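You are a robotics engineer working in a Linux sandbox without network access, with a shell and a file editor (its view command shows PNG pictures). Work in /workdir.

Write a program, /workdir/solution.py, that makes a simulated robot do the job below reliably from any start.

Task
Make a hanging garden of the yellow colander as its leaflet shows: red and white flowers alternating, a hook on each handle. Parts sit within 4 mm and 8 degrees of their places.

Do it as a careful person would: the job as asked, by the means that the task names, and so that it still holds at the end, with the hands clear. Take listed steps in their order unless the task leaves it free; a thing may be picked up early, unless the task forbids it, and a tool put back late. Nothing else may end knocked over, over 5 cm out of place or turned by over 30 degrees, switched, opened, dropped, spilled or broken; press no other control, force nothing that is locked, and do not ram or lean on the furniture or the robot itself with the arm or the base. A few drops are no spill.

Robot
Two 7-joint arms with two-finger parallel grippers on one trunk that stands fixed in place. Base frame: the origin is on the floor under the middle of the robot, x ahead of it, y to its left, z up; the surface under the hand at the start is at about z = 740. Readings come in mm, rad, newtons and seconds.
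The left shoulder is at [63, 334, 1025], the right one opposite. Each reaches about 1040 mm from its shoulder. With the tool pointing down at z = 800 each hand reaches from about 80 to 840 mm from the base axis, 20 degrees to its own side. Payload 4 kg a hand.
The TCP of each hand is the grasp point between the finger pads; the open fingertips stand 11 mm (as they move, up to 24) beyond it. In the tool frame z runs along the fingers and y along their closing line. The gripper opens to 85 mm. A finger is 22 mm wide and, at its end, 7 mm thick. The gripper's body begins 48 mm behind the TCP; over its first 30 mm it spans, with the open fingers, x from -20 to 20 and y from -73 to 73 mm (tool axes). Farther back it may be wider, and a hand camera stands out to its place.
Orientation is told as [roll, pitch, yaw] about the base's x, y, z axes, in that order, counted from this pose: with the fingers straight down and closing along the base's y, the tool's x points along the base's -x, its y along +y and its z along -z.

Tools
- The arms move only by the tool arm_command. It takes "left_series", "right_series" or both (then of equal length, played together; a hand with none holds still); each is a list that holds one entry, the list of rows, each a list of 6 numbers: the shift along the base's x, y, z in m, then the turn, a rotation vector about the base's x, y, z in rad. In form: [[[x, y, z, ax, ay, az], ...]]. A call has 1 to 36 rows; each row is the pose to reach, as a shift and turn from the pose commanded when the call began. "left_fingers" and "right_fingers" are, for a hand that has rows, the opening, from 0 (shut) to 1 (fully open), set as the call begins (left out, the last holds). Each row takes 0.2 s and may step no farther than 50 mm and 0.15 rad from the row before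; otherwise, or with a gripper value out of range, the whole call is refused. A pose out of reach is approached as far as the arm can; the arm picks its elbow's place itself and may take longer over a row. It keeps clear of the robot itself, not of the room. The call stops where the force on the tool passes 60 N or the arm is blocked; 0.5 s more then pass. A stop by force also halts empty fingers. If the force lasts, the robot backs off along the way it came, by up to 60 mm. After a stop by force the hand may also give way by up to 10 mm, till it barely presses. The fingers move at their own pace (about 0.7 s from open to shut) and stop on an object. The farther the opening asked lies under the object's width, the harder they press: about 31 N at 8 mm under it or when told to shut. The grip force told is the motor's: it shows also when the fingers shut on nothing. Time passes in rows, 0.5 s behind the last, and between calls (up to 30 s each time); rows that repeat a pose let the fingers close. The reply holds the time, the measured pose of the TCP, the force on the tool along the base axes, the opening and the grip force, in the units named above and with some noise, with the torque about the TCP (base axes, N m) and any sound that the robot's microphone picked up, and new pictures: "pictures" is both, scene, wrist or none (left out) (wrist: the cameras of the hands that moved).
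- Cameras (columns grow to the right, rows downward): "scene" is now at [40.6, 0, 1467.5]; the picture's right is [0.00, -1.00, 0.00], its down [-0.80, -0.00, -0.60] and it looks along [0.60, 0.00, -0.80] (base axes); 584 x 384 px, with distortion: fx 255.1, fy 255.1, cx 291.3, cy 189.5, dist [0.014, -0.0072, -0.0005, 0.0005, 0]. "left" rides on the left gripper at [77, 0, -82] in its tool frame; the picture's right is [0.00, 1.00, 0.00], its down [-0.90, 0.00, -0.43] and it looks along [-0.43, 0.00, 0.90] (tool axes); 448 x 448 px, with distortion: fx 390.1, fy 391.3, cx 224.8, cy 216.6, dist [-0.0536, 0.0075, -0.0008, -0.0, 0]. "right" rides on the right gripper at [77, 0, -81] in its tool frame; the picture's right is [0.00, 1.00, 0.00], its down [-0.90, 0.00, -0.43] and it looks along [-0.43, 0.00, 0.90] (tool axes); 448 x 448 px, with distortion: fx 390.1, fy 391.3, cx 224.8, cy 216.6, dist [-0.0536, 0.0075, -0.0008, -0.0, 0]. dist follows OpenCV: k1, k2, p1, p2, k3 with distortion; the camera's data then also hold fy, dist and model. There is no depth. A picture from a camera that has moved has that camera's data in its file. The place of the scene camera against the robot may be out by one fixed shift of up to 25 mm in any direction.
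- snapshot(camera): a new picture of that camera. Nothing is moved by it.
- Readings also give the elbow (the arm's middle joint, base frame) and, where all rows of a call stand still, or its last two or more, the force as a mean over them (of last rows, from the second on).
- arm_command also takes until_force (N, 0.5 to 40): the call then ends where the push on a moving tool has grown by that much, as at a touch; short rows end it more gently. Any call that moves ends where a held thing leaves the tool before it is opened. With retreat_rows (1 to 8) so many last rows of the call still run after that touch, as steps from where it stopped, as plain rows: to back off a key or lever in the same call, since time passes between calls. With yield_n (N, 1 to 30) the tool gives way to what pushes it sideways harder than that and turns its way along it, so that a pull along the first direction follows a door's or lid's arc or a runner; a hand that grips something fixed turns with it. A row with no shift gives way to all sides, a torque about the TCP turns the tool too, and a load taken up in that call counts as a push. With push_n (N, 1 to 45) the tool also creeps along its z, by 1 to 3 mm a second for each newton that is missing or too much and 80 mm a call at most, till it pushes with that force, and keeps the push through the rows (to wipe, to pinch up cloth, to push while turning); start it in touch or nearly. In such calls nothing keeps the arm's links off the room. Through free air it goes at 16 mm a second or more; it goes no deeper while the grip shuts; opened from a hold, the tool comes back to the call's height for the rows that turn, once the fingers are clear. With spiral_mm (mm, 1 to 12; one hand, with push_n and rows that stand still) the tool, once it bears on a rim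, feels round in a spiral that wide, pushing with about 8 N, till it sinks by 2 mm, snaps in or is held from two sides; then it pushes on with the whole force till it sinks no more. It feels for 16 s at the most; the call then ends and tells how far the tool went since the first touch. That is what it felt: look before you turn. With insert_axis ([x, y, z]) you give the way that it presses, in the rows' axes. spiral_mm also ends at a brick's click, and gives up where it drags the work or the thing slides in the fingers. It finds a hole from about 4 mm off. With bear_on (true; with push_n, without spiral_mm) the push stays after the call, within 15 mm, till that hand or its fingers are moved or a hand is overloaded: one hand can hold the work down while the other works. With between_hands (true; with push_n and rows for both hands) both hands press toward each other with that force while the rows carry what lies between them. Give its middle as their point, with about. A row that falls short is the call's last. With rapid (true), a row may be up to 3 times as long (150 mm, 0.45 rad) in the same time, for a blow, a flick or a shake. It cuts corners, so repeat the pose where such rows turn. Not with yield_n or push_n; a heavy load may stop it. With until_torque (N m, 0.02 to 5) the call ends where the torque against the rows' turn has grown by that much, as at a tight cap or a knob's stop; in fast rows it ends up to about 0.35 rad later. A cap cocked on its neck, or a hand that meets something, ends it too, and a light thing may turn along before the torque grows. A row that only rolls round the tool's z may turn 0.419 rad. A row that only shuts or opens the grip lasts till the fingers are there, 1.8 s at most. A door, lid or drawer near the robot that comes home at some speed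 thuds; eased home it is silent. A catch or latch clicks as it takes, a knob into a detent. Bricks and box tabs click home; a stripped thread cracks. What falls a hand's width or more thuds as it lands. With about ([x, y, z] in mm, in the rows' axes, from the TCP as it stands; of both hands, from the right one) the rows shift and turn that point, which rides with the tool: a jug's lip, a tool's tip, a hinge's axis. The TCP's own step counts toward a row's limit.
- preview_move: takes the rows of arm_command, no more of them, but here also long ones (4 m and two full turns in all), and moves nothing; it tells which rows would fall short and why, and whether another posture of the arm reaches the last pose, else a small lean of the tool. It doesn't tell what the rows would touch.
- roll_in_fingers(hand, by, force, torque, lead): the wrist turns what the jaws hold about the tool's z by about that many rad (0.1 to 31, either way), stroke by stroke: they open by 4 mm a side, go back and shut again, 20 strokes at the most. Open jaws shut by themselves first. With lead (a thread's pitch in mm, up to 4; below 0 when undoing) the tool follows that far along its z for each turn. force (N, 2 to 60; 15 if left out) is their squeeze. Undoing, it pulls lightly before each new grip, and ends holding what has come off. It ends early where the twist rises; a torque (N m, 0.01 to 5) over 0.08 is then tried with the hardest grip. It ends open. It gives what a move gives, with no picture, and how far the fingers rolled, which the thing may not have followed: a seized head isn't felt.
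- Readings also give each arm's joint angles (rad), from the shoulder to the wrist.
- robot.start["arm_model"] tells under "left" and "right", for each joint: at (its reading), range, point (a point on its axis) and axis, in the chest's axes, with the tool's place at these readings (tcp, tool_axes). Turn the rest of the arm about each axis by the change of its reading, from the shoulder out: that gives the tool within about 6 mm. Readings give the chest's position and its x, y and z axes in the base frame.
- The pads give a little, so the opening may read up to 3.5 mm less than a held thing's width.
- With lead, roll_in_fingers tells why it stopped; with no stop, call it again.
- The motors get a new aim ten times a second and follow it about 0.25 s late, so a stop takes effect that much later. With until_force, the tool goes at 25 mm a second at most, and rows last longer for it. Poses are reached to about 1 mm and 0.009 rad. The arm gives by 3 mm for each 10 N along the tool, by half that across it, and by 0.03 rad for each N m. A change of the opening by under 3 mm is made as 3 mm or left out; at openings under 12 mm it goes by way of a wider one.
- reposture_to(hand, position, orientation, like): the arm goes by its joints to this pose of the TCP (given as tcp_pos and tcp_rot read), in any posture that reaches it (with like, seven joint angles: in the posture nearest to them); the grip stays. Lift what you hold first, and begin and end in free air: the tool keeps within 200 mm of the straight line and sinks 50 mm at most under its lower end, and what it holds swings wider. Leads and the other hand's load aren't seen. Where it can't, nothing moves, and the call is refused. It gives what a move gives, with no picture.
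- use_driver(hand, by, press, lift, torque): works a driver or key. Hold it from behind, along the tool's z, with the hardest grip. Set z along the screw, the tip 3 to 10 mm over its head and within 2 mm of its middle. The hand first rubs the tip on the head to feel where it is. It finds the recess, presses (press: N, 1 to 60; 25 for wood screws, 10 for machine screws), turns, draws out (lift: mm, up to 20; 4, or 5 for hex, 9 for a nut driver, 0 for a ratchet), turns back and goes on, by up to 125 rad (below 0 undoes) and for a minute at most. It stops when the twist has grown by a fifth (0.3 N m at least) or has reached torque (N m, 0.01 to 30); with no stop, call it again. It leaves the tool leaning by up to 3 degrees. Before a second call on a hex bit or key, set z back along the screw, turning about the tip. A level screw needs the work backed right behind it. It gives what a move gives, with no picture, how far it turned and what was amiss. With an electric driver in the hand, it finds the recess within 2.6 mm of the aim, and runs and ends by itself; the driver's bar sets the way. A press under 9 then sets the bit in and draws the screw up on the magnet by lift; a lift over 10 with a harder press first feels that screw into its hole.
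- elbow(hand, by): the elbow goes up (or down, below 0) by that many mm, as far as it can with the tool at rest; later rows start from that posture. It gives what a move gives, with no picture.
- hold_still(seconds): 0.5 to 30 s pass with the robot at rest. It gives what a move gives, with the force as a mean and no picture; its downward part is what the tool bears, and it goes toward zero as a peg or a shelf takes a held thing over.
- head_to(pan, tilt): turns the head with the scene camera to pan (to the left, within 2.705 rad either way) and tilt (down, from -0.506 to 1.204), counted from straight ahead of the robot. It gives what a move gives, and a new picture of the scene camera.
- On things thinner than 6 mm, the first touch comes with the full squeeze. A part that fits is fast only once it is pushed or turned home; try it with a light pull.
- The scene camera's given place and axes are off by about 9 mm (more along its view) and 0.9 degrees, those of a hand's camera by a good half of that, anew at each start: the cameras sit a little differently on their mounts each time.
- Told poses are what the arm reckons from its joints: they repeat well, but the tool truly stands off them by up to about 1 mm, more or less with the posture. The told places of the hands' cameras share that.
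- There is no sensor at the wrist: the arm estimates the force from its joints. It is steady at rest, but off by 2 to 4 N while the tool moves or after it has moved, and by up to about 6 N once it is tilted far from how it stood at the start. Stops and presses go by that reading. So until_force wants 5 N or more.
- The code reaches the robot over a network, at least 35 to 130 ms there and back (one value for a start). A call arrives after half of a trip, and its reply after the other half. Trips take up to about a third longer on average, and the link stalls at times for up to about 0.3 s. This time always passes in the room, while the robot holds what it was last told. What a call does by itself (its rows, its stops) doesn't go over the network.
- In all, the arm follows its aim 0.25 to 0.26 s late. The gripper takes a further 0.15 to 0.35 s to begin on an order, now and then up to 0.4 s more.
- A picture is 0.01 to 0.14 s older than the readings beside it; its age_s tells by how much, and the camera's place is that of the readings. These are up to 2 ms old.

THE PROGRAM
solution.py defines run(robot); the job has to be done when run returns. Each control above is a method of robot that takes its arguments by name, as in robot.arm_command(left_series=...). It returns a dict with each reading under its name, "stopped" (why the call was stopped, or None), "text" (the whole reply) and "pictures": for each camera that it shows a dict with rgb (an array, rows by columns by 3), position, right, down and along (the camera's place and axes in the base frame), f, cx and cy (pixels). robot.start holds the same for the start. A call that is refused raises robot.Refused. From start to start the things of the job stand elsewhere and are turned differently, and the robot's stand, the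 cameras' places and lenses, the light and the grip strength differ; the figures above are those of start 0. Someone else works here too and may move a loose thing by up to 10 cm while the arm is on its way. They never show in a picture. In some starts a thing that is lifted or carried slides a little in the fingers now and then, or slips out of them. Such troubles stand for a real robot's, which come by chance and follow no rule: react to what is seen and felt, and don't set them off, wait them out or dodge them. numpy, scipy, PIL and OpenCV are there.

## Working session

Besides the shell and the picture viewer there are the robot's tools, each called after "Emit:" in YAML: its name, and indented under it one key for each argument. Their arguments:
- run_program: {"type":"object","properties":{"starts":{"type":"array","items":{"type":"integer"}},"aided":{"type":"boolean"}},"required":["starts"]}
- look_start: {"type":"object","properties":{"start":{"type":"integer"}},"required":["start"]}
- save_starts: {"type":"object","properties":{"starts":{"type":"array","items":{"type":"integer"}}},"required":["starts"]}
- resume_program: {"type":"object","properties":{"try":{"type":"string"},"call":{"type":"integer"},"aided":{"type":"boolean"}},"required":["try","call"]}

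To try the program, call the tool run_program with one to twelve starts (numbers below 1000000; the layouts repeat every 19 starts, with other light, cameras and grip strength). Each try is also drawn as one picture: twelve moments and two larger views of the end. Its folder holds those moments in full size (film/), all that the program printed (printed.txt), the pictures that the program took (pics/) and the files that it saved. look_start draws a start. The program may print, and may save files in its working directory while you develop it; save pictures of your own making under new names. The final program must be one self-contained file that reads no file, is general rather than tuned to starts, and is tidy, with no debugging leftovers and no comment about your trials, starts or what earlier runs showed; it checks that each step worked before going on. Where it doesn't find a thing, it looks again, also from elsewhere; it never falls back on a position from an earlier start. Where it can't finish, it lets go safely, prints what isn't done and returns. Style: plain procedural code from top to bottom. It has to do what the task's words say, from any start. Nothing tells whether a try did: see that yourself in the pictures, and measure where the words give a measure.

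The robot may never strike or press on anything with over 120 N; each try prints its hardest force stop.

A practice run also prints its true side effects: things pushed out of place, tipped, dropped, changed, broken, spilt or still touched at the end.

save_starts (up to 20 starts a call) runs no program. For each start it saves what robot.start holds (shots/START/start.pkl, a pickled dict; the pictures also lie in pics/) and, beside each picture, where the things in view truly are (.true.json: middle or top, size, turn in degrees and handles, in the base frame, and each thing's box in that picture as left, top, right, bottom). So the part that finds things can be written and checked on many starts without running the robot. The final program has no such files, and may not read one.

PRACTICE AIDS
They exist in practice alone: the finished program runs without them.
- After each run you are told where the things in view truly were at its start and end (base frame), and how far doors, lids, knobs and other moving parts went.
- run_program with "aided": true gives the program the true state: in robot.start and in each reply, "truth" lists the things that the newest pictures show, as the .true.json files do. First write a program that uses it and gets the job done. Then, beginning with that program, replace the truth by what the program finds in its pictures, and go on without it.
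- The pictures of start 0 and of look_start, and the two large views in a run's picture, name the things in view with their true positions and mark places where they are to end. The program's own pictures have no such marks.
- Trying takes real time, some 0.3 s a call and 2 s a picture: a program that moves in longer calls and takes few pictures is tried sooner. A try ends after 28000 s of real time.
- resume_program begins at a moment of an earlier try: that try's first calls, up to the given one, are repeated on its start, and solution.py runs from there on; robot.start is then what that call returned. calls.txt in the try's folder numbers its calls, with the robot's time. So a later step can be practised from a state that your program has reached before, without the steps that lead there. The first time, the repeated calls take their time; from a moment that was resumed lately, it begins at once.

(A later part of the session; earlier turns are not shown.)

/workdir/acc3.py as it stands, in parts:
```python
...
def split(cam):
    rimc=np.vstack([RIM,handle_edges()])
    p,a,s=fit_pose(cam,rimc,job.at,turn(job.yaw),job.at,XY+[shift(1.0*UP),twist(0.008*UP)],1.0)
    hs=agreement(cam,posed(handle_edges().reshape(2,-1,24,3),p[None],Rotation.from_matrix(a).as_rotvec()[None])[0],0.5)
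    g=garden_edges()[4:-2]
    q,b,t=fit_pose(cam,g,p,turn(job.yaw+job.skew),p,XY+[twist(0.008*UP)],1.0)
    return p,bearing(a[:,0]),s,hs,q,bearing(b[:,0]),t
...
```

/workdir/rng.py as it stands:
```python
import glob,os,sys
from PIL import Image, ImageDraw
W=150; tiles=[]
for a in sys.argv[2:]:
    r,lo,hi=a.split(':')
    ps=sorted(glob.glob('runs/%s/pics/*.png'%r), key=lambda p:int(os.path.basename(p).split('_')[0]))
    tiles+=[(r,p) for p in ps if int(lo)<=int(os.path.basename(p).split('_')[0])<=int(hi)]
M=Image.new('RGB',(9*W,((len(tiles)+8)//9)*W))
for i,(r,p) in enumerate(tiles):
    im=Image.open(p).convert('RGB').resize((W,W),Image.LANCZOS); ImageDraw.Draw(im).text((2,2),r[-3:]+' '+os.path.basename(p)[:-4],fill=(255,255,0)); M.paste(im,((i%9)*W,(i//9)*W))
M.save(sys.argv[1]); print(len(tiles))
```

View /workdir/runs/071_start157/film.png

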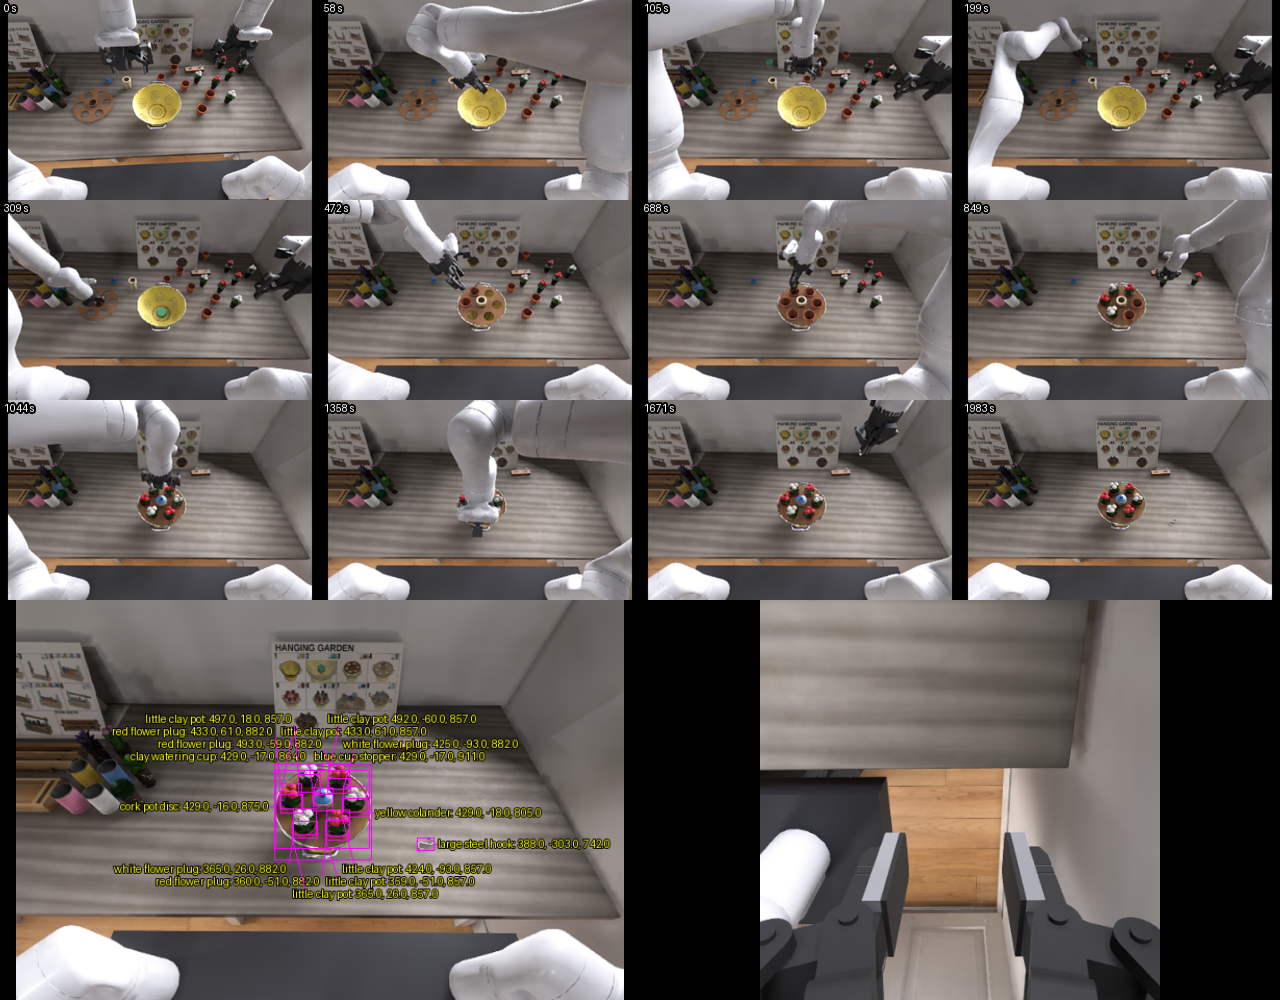

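```bash
cd /workdir; python rng.py /tmp/a.png 071_start157:590:1100; sed -n 640,790p runs/071_start157/calls.txt | awk '{printf "%s:%s:%s ", $1,$2,substr($4,1,4)}'
```

```text
60
640:1121.0:snap 641:1123.1:arm_ 642:1123.3:snap 643:1125.6:arm_ 644:1128.6:repo 645:1131.6:repo 646:1133.9:repo 647:1136.0:repo 648:1138.6:repo 649:1143.2:repo 650:1146.9:repo 651:1148.3:arm_ 652:1148.5:snap 653:1149.7:arm_ 654:1151.4:arm_ 655:1152.5:arm_ 656:1152.6:snap 657:1154.2:arm_ 658:1155.8:arm_ 659:1157.5:arm_ 660:1158.8:arm_ 661:1160.2:arm_ 662:1161.7:arm_ 663:1163.3:arm_ 664:1167.1:repo 665:1171.7:repo 666:1172.7:arm_ 667:1174.4:arm_ 668:1175.3:arm_ 669:1177.5:repo 670:1179.9:repo 671:1182.1:repo 672:1185.1:repo 673:1188.0:repo 674:1189.9:arm_ 675:1190.0:snap 676:1192.1:arm_ 677:1192.3:snap 678:1194.6:arm_ 679:1197.6:repo 680:1200.5:repo 681:1202.6:repo 682:1204.9:repo 683:1207.3:repo 684:1211.9:repo 685:1215.6:repo 686:1217.1:arm_ 687:1217.2:snap 688:1218.4:arm_ 689:1220.0:arm_ 690:1221.1:arm_ 691:1221.2:snap 692:1222.8:arm_ 693:1223.8:arm_ 694:1224.9:arm_ 695:1226.5:arm_ 696:1228.2:arm_ 697:1229.4:arm_ 698:1230.9:arm_ 699:1232.3:arm_ 700:1233.6:arm_ 701:1237.5:repo 702:1242.0:repo 703:1243.1:arm_ 704:1244.7:arm_ 705:1245.6:arm_ 706:1247.9:repo 707:1250.8:repo 708:1252.9:repo 709:1256.6:repo 710:1259.5:repo 711:1261.4:arm_ 712:1261.5:snap 713:1263.6:arm_ 714:1263.8:snap 715:1266.0:arm_ 716:1268.9:repo 717:1271.8:repo 718:1273.9:repo 719:1276.3:repo 720:1278.7:repo 721:1283.3:repo 722:1287.2:repo 723:1288.6:arm_ 724:1288.8:snap 725:1289.9:arm_ 726:1291.5:arm_ 727:1292.6:arm_ 728:1292.8:snap 729:1294.3:arm_ 730:1295.4:arm_ 731:1297.0:arm_ 732:1298.6:arm_ 733:1299.8:arm_ 734:1301.4:arm_ 735:1302.9:arm_ 736:1304.5:arm_ 737:1308.5:repo 738:1313.1:repo 739:1314.2:arm_ 740:1315.8:arm_ 741:1316.7:arm_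 742:1319.1:repo 743:1322.0:repo 744:1324.2:repo 745:1327.1:repo 746:1330.2:repo 747:1332.0:arm_ 748:1332.2:snap 749:1334.3:arm_ 750:1334.4:snap 751:1337.4:arm_ 752:1340.3:repo 753:1343.3:repo 754:1345.4:repo 755:1347.5:repo 756:1350.0:repo 757:1354.5:repo 758:1358.3:repo 759:1359.8:arm_ 760:1359.9:snap 761:1361.1:arm_ 762:1362.8:arm_ 763:1363.8:arm_ 764:1364.0:snap 765:1365.5:arm_ 766:1366.6:arm_ 767:1367.6:arm_ 768:1369.3:arm_ 769:1370.8:arm_ 770:1372.0:arm_ 771:1373.5:arm_ 772:1375.0:arm_ 773:1377.2:arm_ 774:1381.1:repo 775:1385.7:repo 776:1386.8:arm_ 777:1388.4:arm_ 778:1389.3:arm_ 779:1391.7:repo 780:1394.6:repo 781:1396.7:repo 782:1400.4:repo 783:1403.3:repo 784:1405.2:arm_ 785:1405.3:snap 786:1407.6:arm_ 787:1407.7:snap 788:1409.9:arm_ 789:1412.8:repo 790:1415.8:repo 
```

View /tmp/a.png

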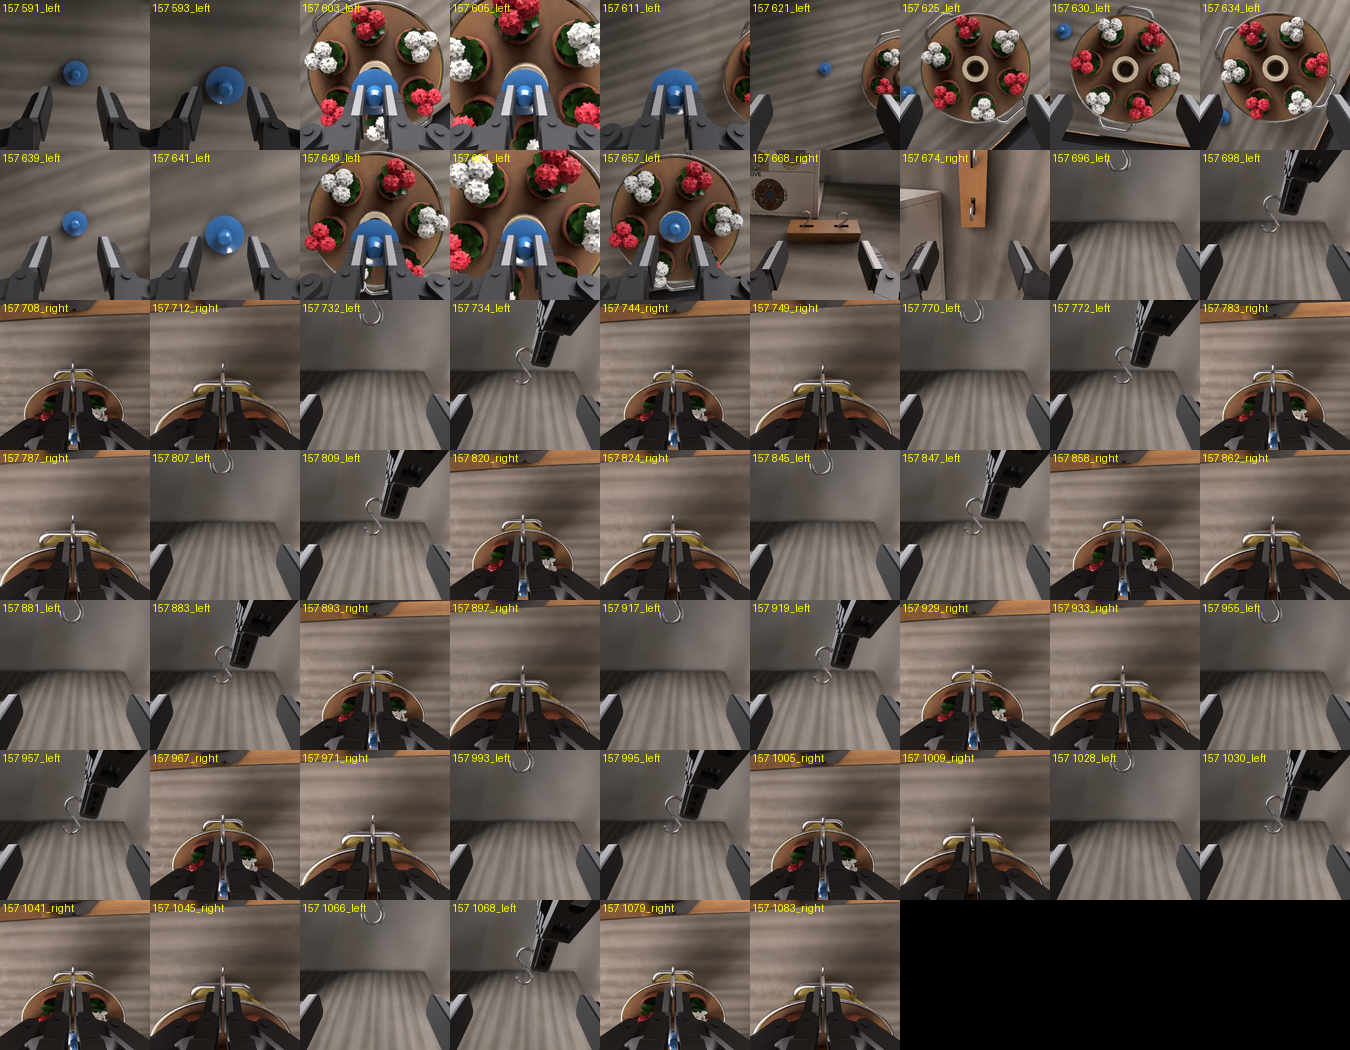

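```bash
cd /workdir; cat dev/a_motion.py; cat dev/z_run.py; cat dev/rec.py
```

```text
"""Build the hanging garden in the yellow colander, in the order of its leaflet.

Lengths are in mm and angles in rad, in the robot's base frame. A hand's attitude is a heading (the
side that its camera is on) and a lean (how far the fingers point that way instead of straight
down), so the closing line is always level.
"""
from contextlib import suppress
from itertools import product
from types import SimpleNamespace

import cv2
import numpy as np
from scipy import ndimage
from scipy.optimize import least_squares
from scipy.spatial import cKDTree
from scipy.spatial.distance import cdist
from scipy.spatial.transform import Rotation

UP = np.array([0.0, 0.0, 1.0])
SHOULDER = {"left": np.array([60.0, 330.0, 1025.0]), "right": np.array([60.0, -330.0, 1025.0])}
OTHER = {"left": "right", "right": "left"}
UPPER_ARM, FOREARM, WRIST_BACK = 420.8, 314.4, 309.5
MIN_REACH, MAX_REACH = 280.0, 724.0
OFF_THE_WALL = 160.0  # The wrist keeps this far from the wall on the right, which carries a rail of pegs.
UNSEEN_WALL = -520.0  # As long as that wall has not been seen, the arms keep in as if it stood this near.
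NEAR_EDGE = 230.0  # Nearer to the robot than this, pictures show the floor and not the table.
CAMERA_AT = np.array([77.0, 0.0, -82.0])
CAMERA_ALONG = np.array([-0.43, 0.0, 0.903])
LOOK_DOWN = 0.44

rig = SimpleNamespace()
job = SimpleNamespace()


# ---------------------------------------------------------------- moving the arms

def wrap(angle, period=2 * np.pi):
    return (angle + period / 2) % period - period / 2


def level(angle):
    return np.array([np.cos(angle), np.sin(angle), 0.0])


def bearing(vector):
    return np.arctan2(vector[1], vector[0])


def turn(angle):
    return np.array([level(angle), level(angle + np.pi / 2), UP]).T


def apart(a, b):
    return np.hypot(a[0] - b[0], a[1] - b[1])


def tool_axes(heading, lean):
    ahead = level(heading)
    return np.array([ahead * np.cos(lean) + UP * np.sin(lean), level(heading - np.pi / 2),
                     ahead * np.sin(lean) - UP * np.cos(lean)]).T


def attitude_of(axes):
    return np.arctan2(axes[0, 1], -axes[1, 1]), np.arctan2(axes[2, 0], -axes[2, 2])


def backed(pose, distance):
    """A hand's pose drawn back along its fingers."""
    return (pose[0] - distance * tool_axes(*pose[1:])[:, 2], *pose[1:])


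def outward(hand, point):
    return bearing(np.asarray(point)[:2] - SHOULDER[hand][:2])


def nearer_hand(point):
    return min(SHOULDER, key=lambda hand: apart(SHOULDER[hand], point))


def unwound(hand, point, heading):
    """The heading that the wrist reaches without turning the camera past the shoulder."""
    return outward(hand, point) + wrap(heading - outward(hand, point))


def tool_frame(hand):
    axes = Rotation.from_euler("xyz", rig.reading[hand + "_tcp_rot"]).as_matrix() @ np.diag([-1.0, 1.0, -1.0])
    return np.array(rig.reading[hand + "_tcp_pos"], float), axes


def tool_pose(hand):
    pos, axes = tool_frame(hand)
    heading, lean = attitude_of(axes)
    return pos, unwound(hand, pos, heading), lean


def wrist_from_shoulder(hand, pos, heading, lean):
    return pos - WRIST_BACK * tool_axes(heading, lean)[:, 2] - SHOULDER[hand]


def within_reach(hand, pos, heading, lean):
    """The point itself, or the nearest one at that height that the arm reaches clear of the wall."""
    wrist = wrist_from_shoulder(hand, pos, heading, lean)
    inward = (0.0, max(0.0, rig.wall + OFF_THE_WALL - wrist[1] - SHOULDER[hand][1]), 0.0)
    pos, wrist = pos + inward, wrist + inward
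    limits = np.sqrt(np.maximum(np.array([MIN_REACH, MAX_REACH]) ** 2 - wrist[2] ** 2, 1.0))
    return pos + np.append(wrist[:2], 0.0) * (np.clip(1.0, *limits / np.hypot(*wrist[:2])) - 1)


def elbow_up(hand, pos, heading, lean):
    """Joint angles for a pose with the elbow right above the line from shoulder to wrist."""
    wrist = wrist_from_shoulder(hand, pos, heading, lean)
    span = np.linalg.norm(wrist)
    bend = np.arccos(np.clip((span ** 2 - UPPER_ARM ** 2 - FOREARM ** 2) / (2 * UPPER_ARM * FOREARM), -1, 1))
    slant = np.arccos(wrist[2] / span) - np.arctan2(FOREARM * np.sin(bend), UPPER_ARM + FOREARM * np.cos(bend))
    forearm = Rotation.from_euler("ZY", [bearing(wrist), slant + bend]).as_matrix()
    tool = forearm.T @ tool_axes(heading, lean) @ turn(np.pi)
    roll = bearing(tool[:, 2])
    if abs(roll) > np.pi / 2 + 0.8 * np.hypot(*tool[:2, 2]):
        roll = wrap(roll, np.pi)
    tool = turn(-roll) @ tool
    side = np.sign(SHOULDER[hand][1])
    return np.array([-side * bearing(wrist), slant, 0.0, bend, side * roll, np.arctan2(tool[0, 2], tool[2, 2]),
                     side * np.arctan2(tool[1, 0], tool[1, 1])])


def command(hand, rows, opening=None, **options):
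    options[hand + "_series"] = [np.array(rows, float).tolist()]
    if opening is not None:
        options[hand + "_fingers"] = float(np.clip(opening / 85, 0, 1))
    rig.reading = rig.robot.arm_command(**options)
    return rig.reading["stopped"]


def move(hand, pos, heading=None, lean=None, opening=None, step=36.0, settle=1, **options):
    """Go straight to a pose. Returns why the move was stopped, or None."""
    pos0, heading0, lean0 = tool_pose(hand)
    pos = np.asarray(pos, float)
    heading = heading0 if heading is None else unwound(hand, pos, heading)
    lean = lean0 if lean is None else lean
    count = int(np.ceil(max(1, np.linalg.norm(pos - pos0) / step, np.hypot(heading - heading0, lean - lean0) / 0.11)))
    while True:
        way = np.linspace([*pos0, heading0, lean0], [*pos, heading, lean], count + 1)
        detour = np.array([within_reach(hand, pose[:3], *pose[3:]) - pose[:3] for pose in way])
        way[:, :3] += detour - np.linspace(detour[0], detour[-1], count + 1)
        if np.linalg.norm(np.diff(way[:, :3], axis=0), axis=1).max() < 44 or count > 200:
            break
        count += 2
    way = np.vstack([way[1:]] + [way[-1]] * settle)
    for first in range(0, len(way), 24):
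        here, axes = tool_frame(hand)
        rows = np.array([[*(pose[:3] - here) / 1000, *Rotation.from_matrix(tool_axes(*pose[3:]) @ axes.T).as_rotvec()]
                         for pose in way[first:first + 24]])
        catch_up = np.linspace(0, rows[0], int(max(np.linalg.norm(rows[0].reshape(2, 3), axis=1) / (0.048, 0.14))) + 2)[1:-1]
        if command(hand, np.vstack([catch_up, rows]), opening, **options):
            break
    return rig.reading["stopped"]


def move_exactly(hand, pos, heading, lean, **options):
    stopped = move(hand, pos, heading, lean, **options)
    for _ in range(2):
        if not stopped and np.linalg.norm(tool_frame(hand)[0] - pos) > 0.7:
            stopped = move(hand, pos, heading, lean)
    return stopped


def set_fingers(hand, opening):
    """Ask for an opening, and return what it is once the fingers have come to rest."""
    command(hand, np.zeros((5, 6)), opening)
    for _ in range(4):
        before = rig.reading[hand + "_opening"]
        command(hand, np.zeros((1, 6)))
        if abs(rig.reading[hand + "_opening"] - before) < 0.8:
            break
    return rig.reading[hand + "_opening"]


def rise(hand, height, **options):
    pos, heading, lean = tool_pose(hand)
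    if pos[2] < height - 2:
        return move(hand, within_reach(hand, np.array([pos[0], pos[1], height]), heading, lean), **options)
    return None


def back_off(hand, distance):
    pos, axes = tool_frame(hand)
    move(hand, within_reach(hand, pos - distance * axes[:, 2], *attitude_of(axes)), step=15)


def swing(hand, pos, heading, lean):
    """Cross free air by the joints, which keeps the elbow up, in short legs, which keep the way straight."""
    start, goal = np.hstack(tool_pose(hand)), np.hstack([pos, unwound(hand, pos, heading), lean])
    stops = [start, goal]
    if abs(goal - start)[3] > 0.5:
        stops[1:1] = [np.append(stop[:4], np.clip(stop[4], -0.1, 0.4)) for stop in stops if not -0.5 < stop[4] < 0.95]
    legs = [np.linspace(a, b, int(max(np.linalg.norm((b - a)[:3]) / 300, *abs(b - a)[3:] / (2.2, 0.9))) + 2)[1:]
            for a, b in zip(stops, stops[1:])]
    for leg in np.vstack(legs):
        pose = within_reach(hand, leg[:3], *leg[3:]), *leg[3:]
        try:
            rig.reading = rig.robot.reposture_to(hand=hand, position=pose[0].tolist(), like=elbow_up(hand, *pose).tolist(),
                                                 orientation=[0.0, float(leg[4]), float(wrap(leg[3] + np.pi))])
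        except rig.robot.Refused:
            log('REFUSED', hand, pose, rig.reading[hand + "_joint angles"], elbow_up(hand, *pose), __import__('sys').exc_info()[1])  #DEV
            move(hand, *pose)
        if rig.reading["stopped"]:
            return rig.reading["stopped"]
    return None


def travel(hand, pos, heading, lean, height):
    """Go up to a safe height and across to above a point."""
    goal = within_reach(hand, np.array([pos[0], pos[1], max(height, pos[2])]), heading, lean)
    stopped = rise(hand, height, settle=0)
    return stopped if stopped and tool_frame(hand)[0][2] < height - 30 else swing(hand, goal, heading, lean)


def parking(hand):
    return within_reach(hand, np.array([300.0, np.sign(SHOULDER[hand][1]) * 580.0, 1100.0]), 0.0, 0.0)


def reaches(hand, pos, heading, lean):
    """Whether the arm takes a pose with ease, clear of the wall, the trunk and the other hand's parking place."""
    wrist = wrist_from_shoulder(hand, pos, heading, lean)
    x, y, z = wrist + SHOULDER[hand]
    if not (MIN_REACH - 1 < np.linalg.norm(wrist) < MAX_REACH + 1 and y > rig.wall + OFF_THE_WALL - 1
            and np.hypot(x, y) > (280 if z < 1000 else 200)
            and min(apart(point, parking(OTHER[hand])) for point in (pos, (x, y))) > 200):
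        return False
    joints, (low, high) = elbow_up(hand, pos, heading, lean), rig.ranges[hand].T
    return joints[0] < 1.25 and (np.abs(joints - (low + high) / 2) < np.minimum((high - low) / 2 - 0.06, 2.8)).all()


def park(hand):
    if hand in rig.out:
        travel(hand, parking(hand), 0.0, 0.0, rig.table + 300)
        rig.out.remove(hand)


def take_turn(hand):
    """Clear the table for one hand."""
    park(OTHER[hand])
    rig.out.add(hand)


def view(hand, target, distance, spin=0.0, lean=LOOK_DOWN):
    """Take a picture of a point from above with an empty hand."""
    take_turn(hand)
    heading = outward(hand, target) + spin
    pos = target - tool_axes(heading, lean) @ (CAMERA_AT + CAMERA_ALONG * distance)
    pos = within_reach(hand, pos, heading, lean)
    if travel(hand, pos, heading, lean, rig.table + 270) or (pos[2] < rig.table + 270 and move(hand, pos, heading, lean)):
        raise RuntimeError("the %s arm was stopped on its way" % hand)
    return snapshot(hand)


# ---------------------------------------------------------------- the job

def inspect():
    """Look the garden over, and put right what is no longer in its place."""
    cam = refind_colander("right")
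    for kind, hole in [step for step in job.done if step[0] in ("red", "white", "stopper")]:
        thing = check_seat(kind, hole, cam)
        if thing is None or thing.error > 2:
            job.done.remove((kind, hole))
            put_in(kind, hole, view_seat(kind, hole, "right"))
    for side in (0, 1):
        if not hook_hangs(side):
            job.hung.remove(side)
            hang_hook(side)


def build_garden():
    measure_colander()
    take_stock()
    holes = sorted(range(6), key=lambda hole: -apart(seat_of("pot", hole), SHOULDER["right"]))
    for kind in ("pad", "disc", "cup"):
        put_in(kind)
    for hole in holes:
        put_in("pot", hole)
    for hole in holes:
        put_in(("red", "white")[hole % 2], hole)
    put_in("stopper")
    for side in (0, 1):
        hang_hook(side)
    inspect()


def run(robot):
    rig.robot, rig.reading, rig.out = robot, robot.start, {"left", "right"}
    rig.table, rig.wall = 740.0, UNSEEN_WALL
    rig.ranges = {hand: np.array(robot.start["arm_model"][hand]["range"]) for hand in SHOULDER}
    rig.mount = {hand: np.zeros(6) for hand in SHOULDER}
    rig.grey = {hand: np.zeros(2) for hand in SHOULDER}
    job.loose, job.done, job.hung, job.failures, job.swept = [], [], [], [], []
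    job.skew, job.load, job.block = 0.0, None, None
    try:
        build_garden()
    except Exception as trouble:
        print("Stopped:", trouble)
        log(_tb.format_exc())  #DEV
        if job.load:
            with suppress(RuntimeError, robot.Refused):
                lay_down(np.clip(tool_pose(job.load.hand)[2], 0.0, 0.9), 100)
    park("left")
    park("right")
    placed = [kind for kind, _ in job.done] + ["hook"] * len(job.hung)
    lacking = ["%d %s" % (count - placed.count(kind), kind) for kind, count in dict(NEEDED, block=0, hook=2).items()
               if placed.count(kind) < count]
    print("Not in place: " + ", ".join(lacking) if lacking else "The hanging garden is finished.")


# ---- development recorder
import pickle as _pk, traceback as _tb, copy as _cp
_LOG=[]
def _fmt(v):
    if isinstance(v,(float,np.floating)): return '%.2f'%v
    if isinstance(v,np.ndarray): return '['+' '.join('%.1f'%x for x in v.ravel())+']'
    if isinstance(v,(list,tuple)): return '('+', '.join(_fmt(x) for x in v)+')'
    if isinstance(v,SimpleNamespace): return _fmt([(k,x) for k,x in vars(v).items()])
    return str(v)
def log(*a): _LOG.append('%d '%(len(REC.log)-1)+' '.join(_fmt(x) for x in a))
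_NAMES={'pad':'drain pad','disc':'cork','cup':'watering cup','pot':'little clay pot','stopper':'stopper','red':'red fl','white':'white fl','hook':'steel hook','colander':'colander'}
def true(kind,foot,fresh=False):
    T=[r['truth'] for n,k,r in REC.log if r.get('truth')]
    if not T: return ''
    T=[t for t in T[-1] if _NAMES[kind] in t['name']]
    if not T: return 'T none'
    t=min(T,key=lambda t:np.linalg.norm(np.array(t['centre'])-foot-[0,0,t['size'][2]/2]))
    if fresh: return 'C%s tilt %d'%(_fmt(np.array(t['centre'])-foot-PARTS[kind].height/2*UP),t['tilt'])
    return 'T%s yaw %.0f tilt %d'%(_fmt(np.array([*t['centre'][:2],t['foot_top_z'][0]])-foot),t['yaw'],t['tilt'])
class _Rec:
    def __init__(s,robot):
        s._r=robot; s.start=robot.start; s.Refused=robot.Refused; s.log=[('start',{},robot.start)]; s.states={}
    def __getattr__(s,n):
        f=getattr(s._r,n)
        def g(**k):
            r=f(**k); s.log.append((n,k,r))
            if r.get('stopped') and not k.get('until_force'): log('STOP',n,r['stopped'])
            if n=='snapshot': s.states[len(s.log)-1]=_cp.deepcopy(({a:b for a,b in vars(job).items() if a not in('leaflet','clutter')},{a:b for a,b in vars(rig).items() if a not in ('robot','reading')}))
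            return r
        return g
_run=run
def run(robot):
    global REC
    REC=_Rec(robot)
    try: _run(REC)
    except Exception: print(_tb.format_exc()[-700:])
    finally:
        _pk.dump(REC.log,open('log.pkl','wb')); open('log.txt','w').write('\n'.join(_LOG)+'\n')
        _pk.dump((REC.states,vars(job)),open('states.pkl','wb'))
```

```bash
cd /workdir; cat > /tmp/cast.py <<'E'
import glob,os,re,numpy as np
from PIL import Image
seen={}
for d in sorted(glob.glob('runs/*_start*')):
    s=int(d.split('start')[1])
    ps=sorted(glob.glob(d+'/pics/*_scene.png'))
    if ps: seen[s]=d
rows=[]
for s,d in sorted(seen.items()):
    out=[s]
    for cam in ('scene','left','right'):
        ps=sorted(glob.glob(d+'/pics/*_%s.png'%cam), key=lambda p:int(os.path.basename(p).split('_')[0]))
        ps=[p for p in ps if int(os.path.basename(p).split('_')[0])>0][:6 if cam!='scene' else 1]
        if not ps: out+= [np.nan]*3; continue
        c=np.vstack([np.array(Image.open(p).convert('RGB'))[:290:4,::4].reshape(-1,3) for p in ps])+8.0
        t=np.log(c[:,[0,2]]/c[:,[1]])
        out+=[*np.median(t,0), np.median(c)]
    rows.append(out)
rows=np.array(rows); np.set_printoptions(precision=2,suppress=True,linewidth=150)
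print(len(rows)); print(np.nanpercentile(rows,[0,2,10,50,90,98,100],axis=0))
for k in (1,2,4,5,7,8):
    o=np.argsort(np.nan_to_num(rows[:,k],nan=np.nanmedian(rows[:,k]))); print(k,[(int(rows[i,0]),round(rows[i,k],2)) for i in list(o[:3])+list(o[-3:])])
print(rows[rows[:,0]==163])
E
python /tmp/cast.py
```

```text
157
[[  0.    -0.34  -0.18  90.     0.03  -0.86  90.     0.02  -0.84  92.  ]
 [  3.12   0.01  -0.16 103.     0.06  -0.82  97.94   0.05  -0.81 103.12]
 [ 15.6    0.03  -0.14 106.     0.09  -0.8  107.9    0.08  -0.78 113.  ]
 [ 90.     0.07  -0.08 121.5    0.12  -0.72 131.     0.13  -0.71 135.  ]
 [152.4    0.11  -0.03 140.     0.17  -0.62 157.     0.16  -0.58 162.7 ]
 [165.88   0.14  -0.   154.8    0.2   -0.52 171.18   0.18  -0.41 173.94]
 [174.     0.19   0.14 195.     0.25  -0.44 208.     0.23  -0.25 183.  ]]
1 [(163, np.float64(-0.34)), (120, np.float64(-0.01)), (16, np.float64(0.0)), (8, np.float64(0.15)), (83, np.float64(0.15)), (14, np.float64(0.19))]
2 [(14, np.float64(-0.18)), (102, np.float64(-0.17)), (74, np.float64(-0.17)), (16, np.float64(0.01)), (61, np.float64(0.01)), (163, np.float64(0.14))]
4 [(152, np.float64(0.03)), (112, np.float64(0.04)), (43, np.float64(0.05)), (104, np.float64(0.2)), (12, np.float64(0.21)), (46, np.float64(0.25))]
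5 [(154, np.float64(-0.86)), (6, np.float64(-0.83)), (99, np.float64(-0.83)), (61, np.float64(-0.52)), (14, np.float64(-0.44)), (19, np.float64(-0.44))]
7 [(150, np.float64(0.02)), (84, np.float64(0.04)), (61, np.float64(0.05)), (145, np.float64(0.19)), (160, np.float64(0.2)), (134, np.float64(0.23))]
8 [(72, np.float64(-0.84)), (74, np.float64(-0.83)), (154, np.float64(-0.82)), (75, np.float64(-0.4)), (146, np.float64(-0.32)), (59, np.float64(-0.25))]
[[163.    -0.34   0.14 133.      nan    nan    nan    nan    nan    nan]]
```

```bash
cd /workdir; ls runs/071_start163/pics runs/071_start157/pics | head -30; ls shots | tr '\n' ' '; python - <<'E'
from PIL import Image
import glob
ps=sorted(glob.glob('runs/071_start163/pics/*.png'))+sorted(glob.glob('runs/071_start163/film/*'))[:2]
print(ps)
M=Image.new('RGB',(1400,520))
for i,p in enumerate(ps[:8]):
    im=Image.open(p).convert('RGB'); im.thumbnail((350,260)); M.paste(im,((i%4)*350,(i//4)*260))
M.save('/tmp/a.png')
E
```

```text
runs/071_start157/pics:
000_left.json
000_left.png
000_right.json
000_right.png
000_scene.json
000_scene.png
007_scene.json
007_scene.png
010_right.json
010_right.png
014_right.json
014_right.png
019_right.json
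019_right.png
024_right.json
024_right.png
029_right.json
029_right.png
034_right.json
034_right.png
040_scene.json
040_scene.png
044_left.json
044_left.png
048_left.json
048_left.png
053_left.json
053_left.png
058_left.json
0 1 10 11 12 13 14 15 16 17 18 19 2 20 3 35 38 4 5 54 6 7 8 9 ['runs/071_start163/pics/000_left.png', 'runs/071_start163/pics/000_right.png', 'runs/071_start163/pics/000_scene.png', 'runs/071_start163/pics/007_scene.png', 'runs/071_start163/pics/008_scene.png', 'runs/071_start163/pics/009_scene.png', 'runs/071_start163/film/00_0s.png', 'runs/071_start163/film/01_8s.png']
```

View /tmp/a.png

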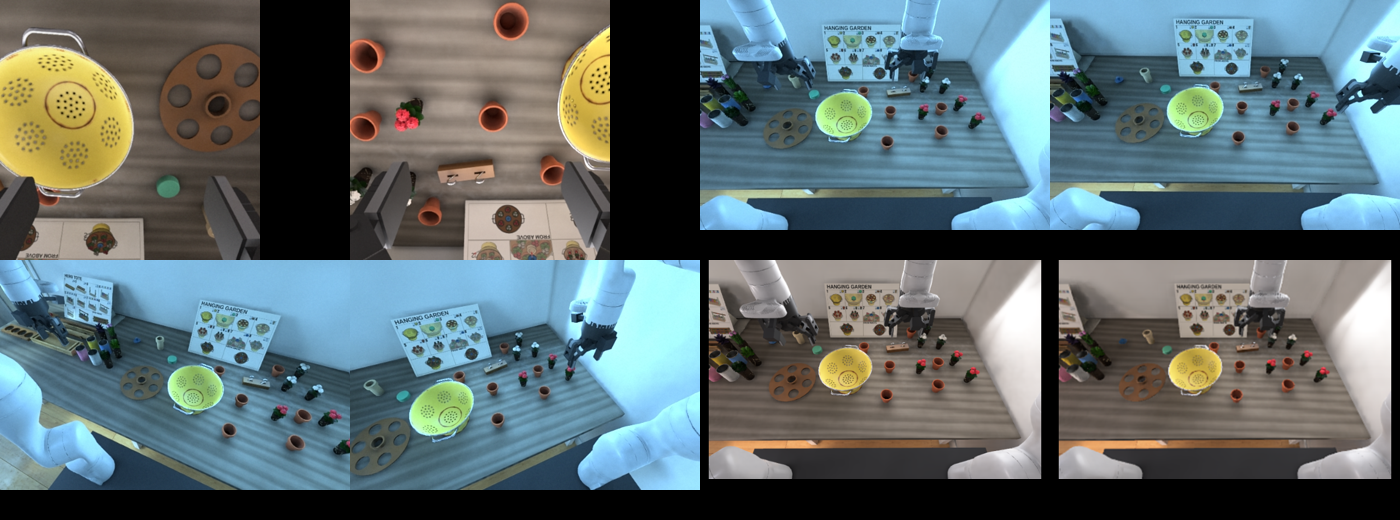

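```bash
cd /workdir; grep -n "\.rgb\|\.bright\|\.tint\|grey" dev/*.py | cut -c1-220; cat dev/d_parts.py; cat fall.py
```

```text
dev/b_camera.py:19:    """A hand camera's picture with its brightness, its tint against the table's grey, and its edges."""
dev/b_camera.py:22:    smooth = cv2.GaussianBlur(cam.rgb.astype(np.float32), (0, 0), 1.0) + 8
dev/b_camera.py:23:    cam.bright = smooth.mean(2)
dev/b_camera.py:24:    cam.tint = (np.log(smooth[..., [0, 2]] / smooth[..., [1]]) - rig.grey[hand]).astype(np.float32)
dev/b_camera.py:100:    behind = cv2.medianBlur(cam.rgb, 23) if behind is None else behind.rgb
dev/b_camera.py:101:    change = np.log((cv2.GaussianBlur(cam.rgb, (0, 0), 0.8) + 30.0) / (cv2.GaussianBlur(behind, (0, 0), 0.8) + 30.0))
dev/c_colander.py:19:    bright = cv2.GaussianBlur(cam.rgb[..., :2].astype(np.float32).mean(2), (0, 0), 0.8)
dev/c_colander.py:49:        red, green, blue = np.moveaxis(cam.rgb.astype(float), -1, 0)
dev/c_colander.py:101:    """Measure a hand camera's mount and grey on the colander. Returns the colander's place, yaw and pictures."""
dev/c_colander.py:111:            colours = np.vstack([cam.rgb[:290:4, ::4].reshape(-1, 3) for cam in cams]) + 8.0
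dev/c_colander.py:113:            rig.grey[hand] = np.median(tints[(np.abs(tints).max(1) < 0.35) & (colours.max(1) < 230)], 0)
dev/d_parts.py:96:    return (np.abs(cam.tint - PARTS[kind].tint) < PARTS[kind].spread).all(2)
dev/d_parts.py:100:    return (cam.tint[..., 0] < -0.2) & (cam.tint[..., 1] < -0.3)
dev/d_parts.py:126:        poses = poses[mean_at(cam.bright, shape.face) > 1.3 * mean_at(cam.bright, shape.dark)]
dev/e_plan.py:84:    known = np.zeros(cam.bright.shape, np.uint8)
dev/e_plan.py:96:        tinted = np.abs(cam.tint).max(2) > 0.2
dev/e_plan.py:109:        shade, inside = np.log(sample(cam.bright, pixels) + 1), (np.abs(pixels - 224) < 220).all(2)
dev/e_plan.py:150:    marks = (cam.tint[..., 0] > 0.45) & (cam.tint[..., 1] < 0.05) if part == "pot" else coloured(cam, part)
dev/e_plan.py:152:        marks &= cam.bright > 1.3 * np.median(cam.bright)
dev/e_plan.py:154:        marks |= leafy(cam) | ((cam.bright < 0.65 * np.median(cam.bright)) & (np.abs(cam.tint - (0.15, -0.1)) < 0.15).all(2))
dev/z_run.py:40:    rig.grey = {hand: np.zeros(2) for hand in SHOULDER}


# ---------------------------------------------------------------- the parts, and finding them

def rectangle(half_length, half_width, height, middle=0.0):
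    return lines(np.array([(middle + x * half_length, y * half_width, height)
                           for x, y in ((1, 1), (-1, 1), (-1, -1), (1, -1), (1, 1))]), 24)


def thrice(points):
    return np.array([points @ turn(k * 2 * np.pi / 3).T for k in range(3)])


# Seen from above, a part has an outline of edges and a face of its tint, maybe beside darker spots.
# It is gripped at the height "grip" with the fingertips no lower than "low"; "jaws" are its width,
# the opening to come with and the opening to ask for. Its foot ends "seat" over the table.
HOLES = np.array([77.5 * level(np.pi / 6 + k * np.pi / 3) for k in range(6)])
FLOWER = dict(radius=25, height=96, period=2 * np.pi / 3, least=0.4, grip=70, low=55, jaws=(46, 64, 44), seat=94,
              outline=thrice(ring(12.1, 87, (11.7, 0), 42)[np.r_[-12:12]]),
              face=thrice(ring(6, 90, (12, 0), 8)).reshape(-1, 3),
              profile=[(13, 0), (19.5, 46), (23.5, 52), (23.5, 70), (20, 96)])
PLAIN = dict(period=0.0, dark=None, fallen=None, profile=None)
NEEDED = {"pad": 1, "disc": 1, "cup": 1, "pot": 6, "red": 3, "white": 3, "stopper": 1, "block": 1}
PARTS = {kind: SimpleNamespace(**dict(PLAIN, part=kind, **fields)) for kind, fields in {
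    "pad": dict(radius=27, height=20, outline=np.array([ring(27, 20)]), least=0.45, face=ring(17, 20),
                tint=(-0.61, -0.10), spread=(0.3, 0.22), grip=13, low=5, jaws=(54, 72, 41), seat=32,
                profile=[(27, 0), (27, 20)]),
    "disc": dict(radius=115, height=22, period=np.pi / 3, least=0.4,
                 outline=np.array([ring(114.7, 6.5), ring(26, 22), ring(20.7, 22)] + [ring(24.5, 6.5, at) for at in HOLES]),
                 face=np.vstack([ring(42, 6.5, count=12), ring(108, 6.5, count=12)]), tint=(0.25, -0.24),
                 spread=(0.13, 0.13), grip=18, low=9, jaws=(52, 72, 44), seat=124),
    "cup": dict(radius=25, height=80, outline=np.array([ring(25, 80), ring(15.8, 80)]), least=0.52, face=ring(20.3, 80),
                dark=ring(9, 80, count=8), tint=(0.03, -0.08), spread=(0.1, 0.14), grip=73, low=63, jaws=(50, 68, 41),
                seat=84, profile=[(19.5, 0), (19.5, 62), (25, 63), (25, 80)]),
    "pot": dict(radius=28, height=54, outline=np.array([ring(28.2, 54), ring(23.7, 54)]), least=0.45, face=ring(25, 54),
                tint=(0.5, -0.18), spread=(0.17, 0.14), grip=51, low=41, jaws=(55, 72, 46), seat=90,
                profile=[(17, 0), (23.5, 38), (28, 39), (28, 54)]),
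    "red": dict(FLOWER, tint=(1.15, 0.26), spread=(0.45, 0.3)),
    "white": dict(FLOWER, tint=(-0.03, 0.04), spread=(0.14, 0.16), dark=thrice(ring(2, 74, (-20, 0), 3)).reshape(-1, 3)),
    "stopper": dict(radius=24, height=33, outline=np.array([ring(23.3, 11), ring(7.8, 33)]), least=0.38, face=ring(15, 11),
                    tint=(-0.47, 0.42), spread=(0.3, 0.22), grip=25, low=14, jaws=(16, 40, 8), seat=155,
                    profile=[(15, 0), (23.3, 9), (22, 12), (8, 13), (8, 33)]),
    "block": dict(radius=67, height=57, period=np.pi, least=0.38, face=lattice(np.linspace(-55, 55, 8), [-11, 11], [24]),
                  outline=np.vstack([rectangle(65, 18, 24)] + [rectangle(13, 2.7, 24, slot)[::2] for slot in (32.5, -32.5)]),
                  tint=(0.3, -0.3), spread=(0.19, 0.25)),
}.items()}


def flanks(*corners):
    """Both flanks of a round part between pairs of (radius, height) corners."""
    return np.array([lines(np.array([(0, side * r, z) for r, z in pair]), 24)[0] for pair in corners for side in (1, -1)])


def arch(radius, height):
    return ring(radius, height, count=48)[None, 12:36]


def body_of(kind):
    """Points spread evenly over the side of a round part that stands at the origin."""
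    radii, heights = np.transpose(PARTS[kind].profile)
    levels = np.linspace(0, heights[-1], int(heights[-1]) // 3 + 1)
    return np.vstack([ring(np.interp(z, heights, radii), z, count=17) for z in levels])


def add_fallen(name, kind, tilt, held, outline, face, dark, least):
    """Enter a way in which a part comes to rest after a fall: tilted toward x, with its height "held" over the origin."""
    axes = Rotation.from_rotvec([0, tilt, 0]).as_matrix()
    foot = -np.array([held * np.sin(tilt), 0, (body_of(kind) @ axes.T)[:, 2].min()])
    body, outline, face, dark = (None if points is None else points @ axes.T + foot
                                 for points in (body_of(kind), outline, face, dark))
    grip = foot[2] + held * np.cos(tilt)
    PARTS[name] = SimpleNamespace(**dict(
        vars(PARTS[kind]), fallen=SimpleNamespace(tilt=tilt, body=body), period=2 * np.pi, height=body[:, 2].max(),
        outline=outline, face=face, dark=dark, least=least, grip=grip, low=max(grip - 13, 3)))


add_fallen("lying cup", "cup", 1.48, 70,
           np.vstack([flanks([(19.5, 2), (19.5, 60)], [(25, 63), (25, 80)]), arch(19, 0), arch(25, 80)]),
           lattice([-12], [-9, 0, 9], np.linspace(8, 72, 6)), lattice([0], [-30, 30], [10, 30, 50]), 0.47)
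add_fallen("lying pot", "pot", 1.32, 44,
           np.vstack([flanks([(17, 0), (23.5, 38)], [(28, 41), (28, 54)]), arch(17, 0), arch(28, 54)]),
           lattice([-10], [-10, 0, 10], np.linspace(8, 48, 6)), None, 0.42)
add_fallen("upturned pot", "pot", np.pi, 47, np.array([ring(17, 0), ring(28, 40)]),
           np.vstack([ring(11, 0, count=12), ring(23, 40, count=12)]), None, 0.5)
add_fallen("lying stopper", "stopper", 2.27, 10, np.array([ring(23.3, 9), ring(15, 0)]), ring(10, 0), None, 0.38)
PARTS["lying stopper"].jaws = (47, 64, 38)
BLOOMS = [ring(9.5, 0, (87, side * 11), 36)[:, [2, 1, 0]] - (7, 0, 0) for side in (1, -1)]
for colour in ("red", "white"):
    add_fallen("lying " + colour, colour, 1.38, 48,
               np.vstack([flanks([(13, 2), (19.5, 44)]), arch(13, 0), [BLOOMS[0][np.r_[-5:19]], BLOOMS[1][np.r_[-18:6]]]]),
               lattice([-8], [-14, -11, -8, 8, 11, 14], [84, 87, 90]), lattice([-12], [-9, 0, 9], [55, 65]), 0.3)
    PARTS["lying " + colour].jaws = (45, 64, 41)


def coloured(cam, kind):
    return (np.abs(cam.tint - PARTS[kind].tint) < PARTS[kind].spread).all(2)


def leafy(cam):
    return (cam.tint[..., 0] < -0.2) & (cam.tint[..., 1] < -0.3)


def standing(curves, poses, foot):
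    """Curves at poses given as x, y and, where it matters, yaw."""
    return posed(curves, np.c_[poses[:, :2], np.full(len(poses), foot)], poses[:, 2:].sum(1)[:, None] * UP)


def find_things(kind, cam, foot):
    """Things of a kind that rest at a height, picked by the tint of their face and fitted by their edges."""
    shape, mask = PARTS[kind], coloured(cam, kind)
    if kind.endswith("white"):
        reach = np.ones((int(26000 / (cam.at[2] - foot - 60)) | 1, 1))
        mask &= cv2.dilate(cv2.dilate(cv2.erode(leafy(cam).astype(np.uint8), None), reach), reach.T) > 0
    cell = 6.0 if shape.radius > 50 else 3.0
    spots = unproject(cam, np.vstack([np.argwhere(mask)[::5, ::-1], [[224, 224]]]), foot + shape.face[0, 2])[:, :2]
    spots = np.unique(np.round(spots[np.linalg.norm(spots - cam.at[:2], axis=1) < 900] / cell), axis=0) * cell
    poses = np.vstack([np.c_[spots - (turn(yaw) @ shape.face[0])[:2], np.full(len(spots), yaw)]
                       for yaw in np.arange(0, shape.period + 0.01, 0.8 / cell)])[:, :3 if shape.period else 2]

    def mean_at(image, points):
        return sample(image, project(cam, standing(points, poses, foot))).mean(1) if len(poses) else np.zeros(0)

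    poses = poses[mean_at(mask, shape.face[1::5]) > 0.5]
    poses = poses[mean_at(mask, shape.face) > 0.7]
    if shape.dark is not None:
        poses = poses[mean_at(cam.bright, shape.face) > 1.3 * mean_at(cam.bright, shape.dark)]
    if kind in ("lying red", "lying white"):
        poses = poses[mean_at(leafy(cam), shape.dark) > 0.3]
    found = []
    scores = agreement(cam, standing(shape.outline, poses, foot), cell / 2) if len(poses) else []
    while len(poses) and scores.max() > 0.45 * shape.least:
        near = np.linalg.norm(poses[:, :2] - poses[scores.argmax(), :2], axis=1) < 1.5 * shape.radius
        starts = poses[near][np.argsort(-scores[near])[:12 if shape.fallen else 1:2]]
        pose, score = max((fit_edges([cam], lambda p: standing(shape.outline, p, foot), start,
                                     [cell / 2, cell / 2, 0.3 / cell][:len(start)], cell / 3) for start in starts),
                          key=lambda fit: fit[1])
        known = any(old.kind == kind and apart(old.at, pose) < 6 for old in job.loose)
        if score > shape.least * (0.7 if known else 1):
            found.append(SimpleNamespace(kind=kind, at=np.array([*pose[:2], foot]), yaw=pose[2:].sum(), score=score))
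        poses, scores = poses[~near], scores[~near]
    return found


def leaflet_points(across, heights):
    """Points on the leaflet's sloping board, from the middle of its foot."""
    return np.stack(np.broadcast_arrays(0.56 * np.asarray(heights), across, heights), -1)


def find_leaflet(cam):
    """Points all over the leaflet's stand, or None if it is not in the picture."""
    corners = leaflet_points([-211, -211, 0, 211, 211, 0, -211], [0, 266, 266, 266, 0, 0, 0])
    curves = np.vstack([lines(corners), lines(leaflet_points(0, [10, 240]))]
                       + [lines(leaflet_points([-202, 0, 202], height)) for height in (85, 163, 240)])
    poses = lattice(np.arange(640, 900, 8), np.arange(-400, 500, 12), np.arange(-0.3, 0.31, 0.05))
    scores = agreement(cam, standing(curves[:, ::2], poses, rig.table), 4)
    pose, score = max((fit_edges([cam], lambda p: standing(curves, p, rig.table), start, [3, 5, 0.02], 2.5)
                       for start in poses[np.argsort(-scores)[:60:4]]), key=lambda fit: fit[1])
    if score < 0.3:
        return None
    board = leaflet_points(*lattice(np.linspace(-212, 212, 31), np.linspace(0, 266, 23)).T)
    sides = lattice(np.linspace(0, 196, 15), [-212, 212], np.linspace(0, 266, 20))
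    return standing(np.vstack([board, sides[sides[:, 0] >= 0.56 * sides[:, 2]]]), pose[None], rig.table)[0]
from ld import *
import re,pickle,os
def cam_at(L,S,i):
    r=L[i][2]; h,p=list(r['pictures'].items())[0]
    st=S[i][1]; rig.mount=st['mount']; rig.grey=st['grey']; rig.table=st['table']
    return develop(p,h)
def run_of(d):
    L=load(d); S,J=pickle.load(open(d+'/states.pkl','rb')); return L,S,J
def fallen(ds):
    out=[]
    for d in ds:
        L,S,J=run_of(d)
        for l in open(d+'/log.txt'):
            m=re.match(r'(\d+) pic (\S+) \((.*?)\) (\S+) (\S+)',l)
            if m: out.append(SimpleNamespace(d=d[-2:],i=int(m[1]),kind=m[2],c=np.array(m[3].split(','),float),yaw=float(m[4]),tilt=int(m[5]),cam=cam_at(L,S,int(m[1])),truth=L[int(m[1])][2]['truth'],table=rig.table))
    return out
def crop(cam,c,half=65,size=300):
    q=project(cam,c); h=int(390*half/np.linalg.norm(c-cam.at))
    return cv2.resize(cv2.getRectSubPix(big(cam),(2*h,2*h),tuple(map(float,q))),(size,size),interpolation=cv2.INTER_CUBIC)
def reading_at(L,i):
    while 'left_tcp_rot' not in L[i][2]: i-=1
    rig.reading=L[i][2]
```

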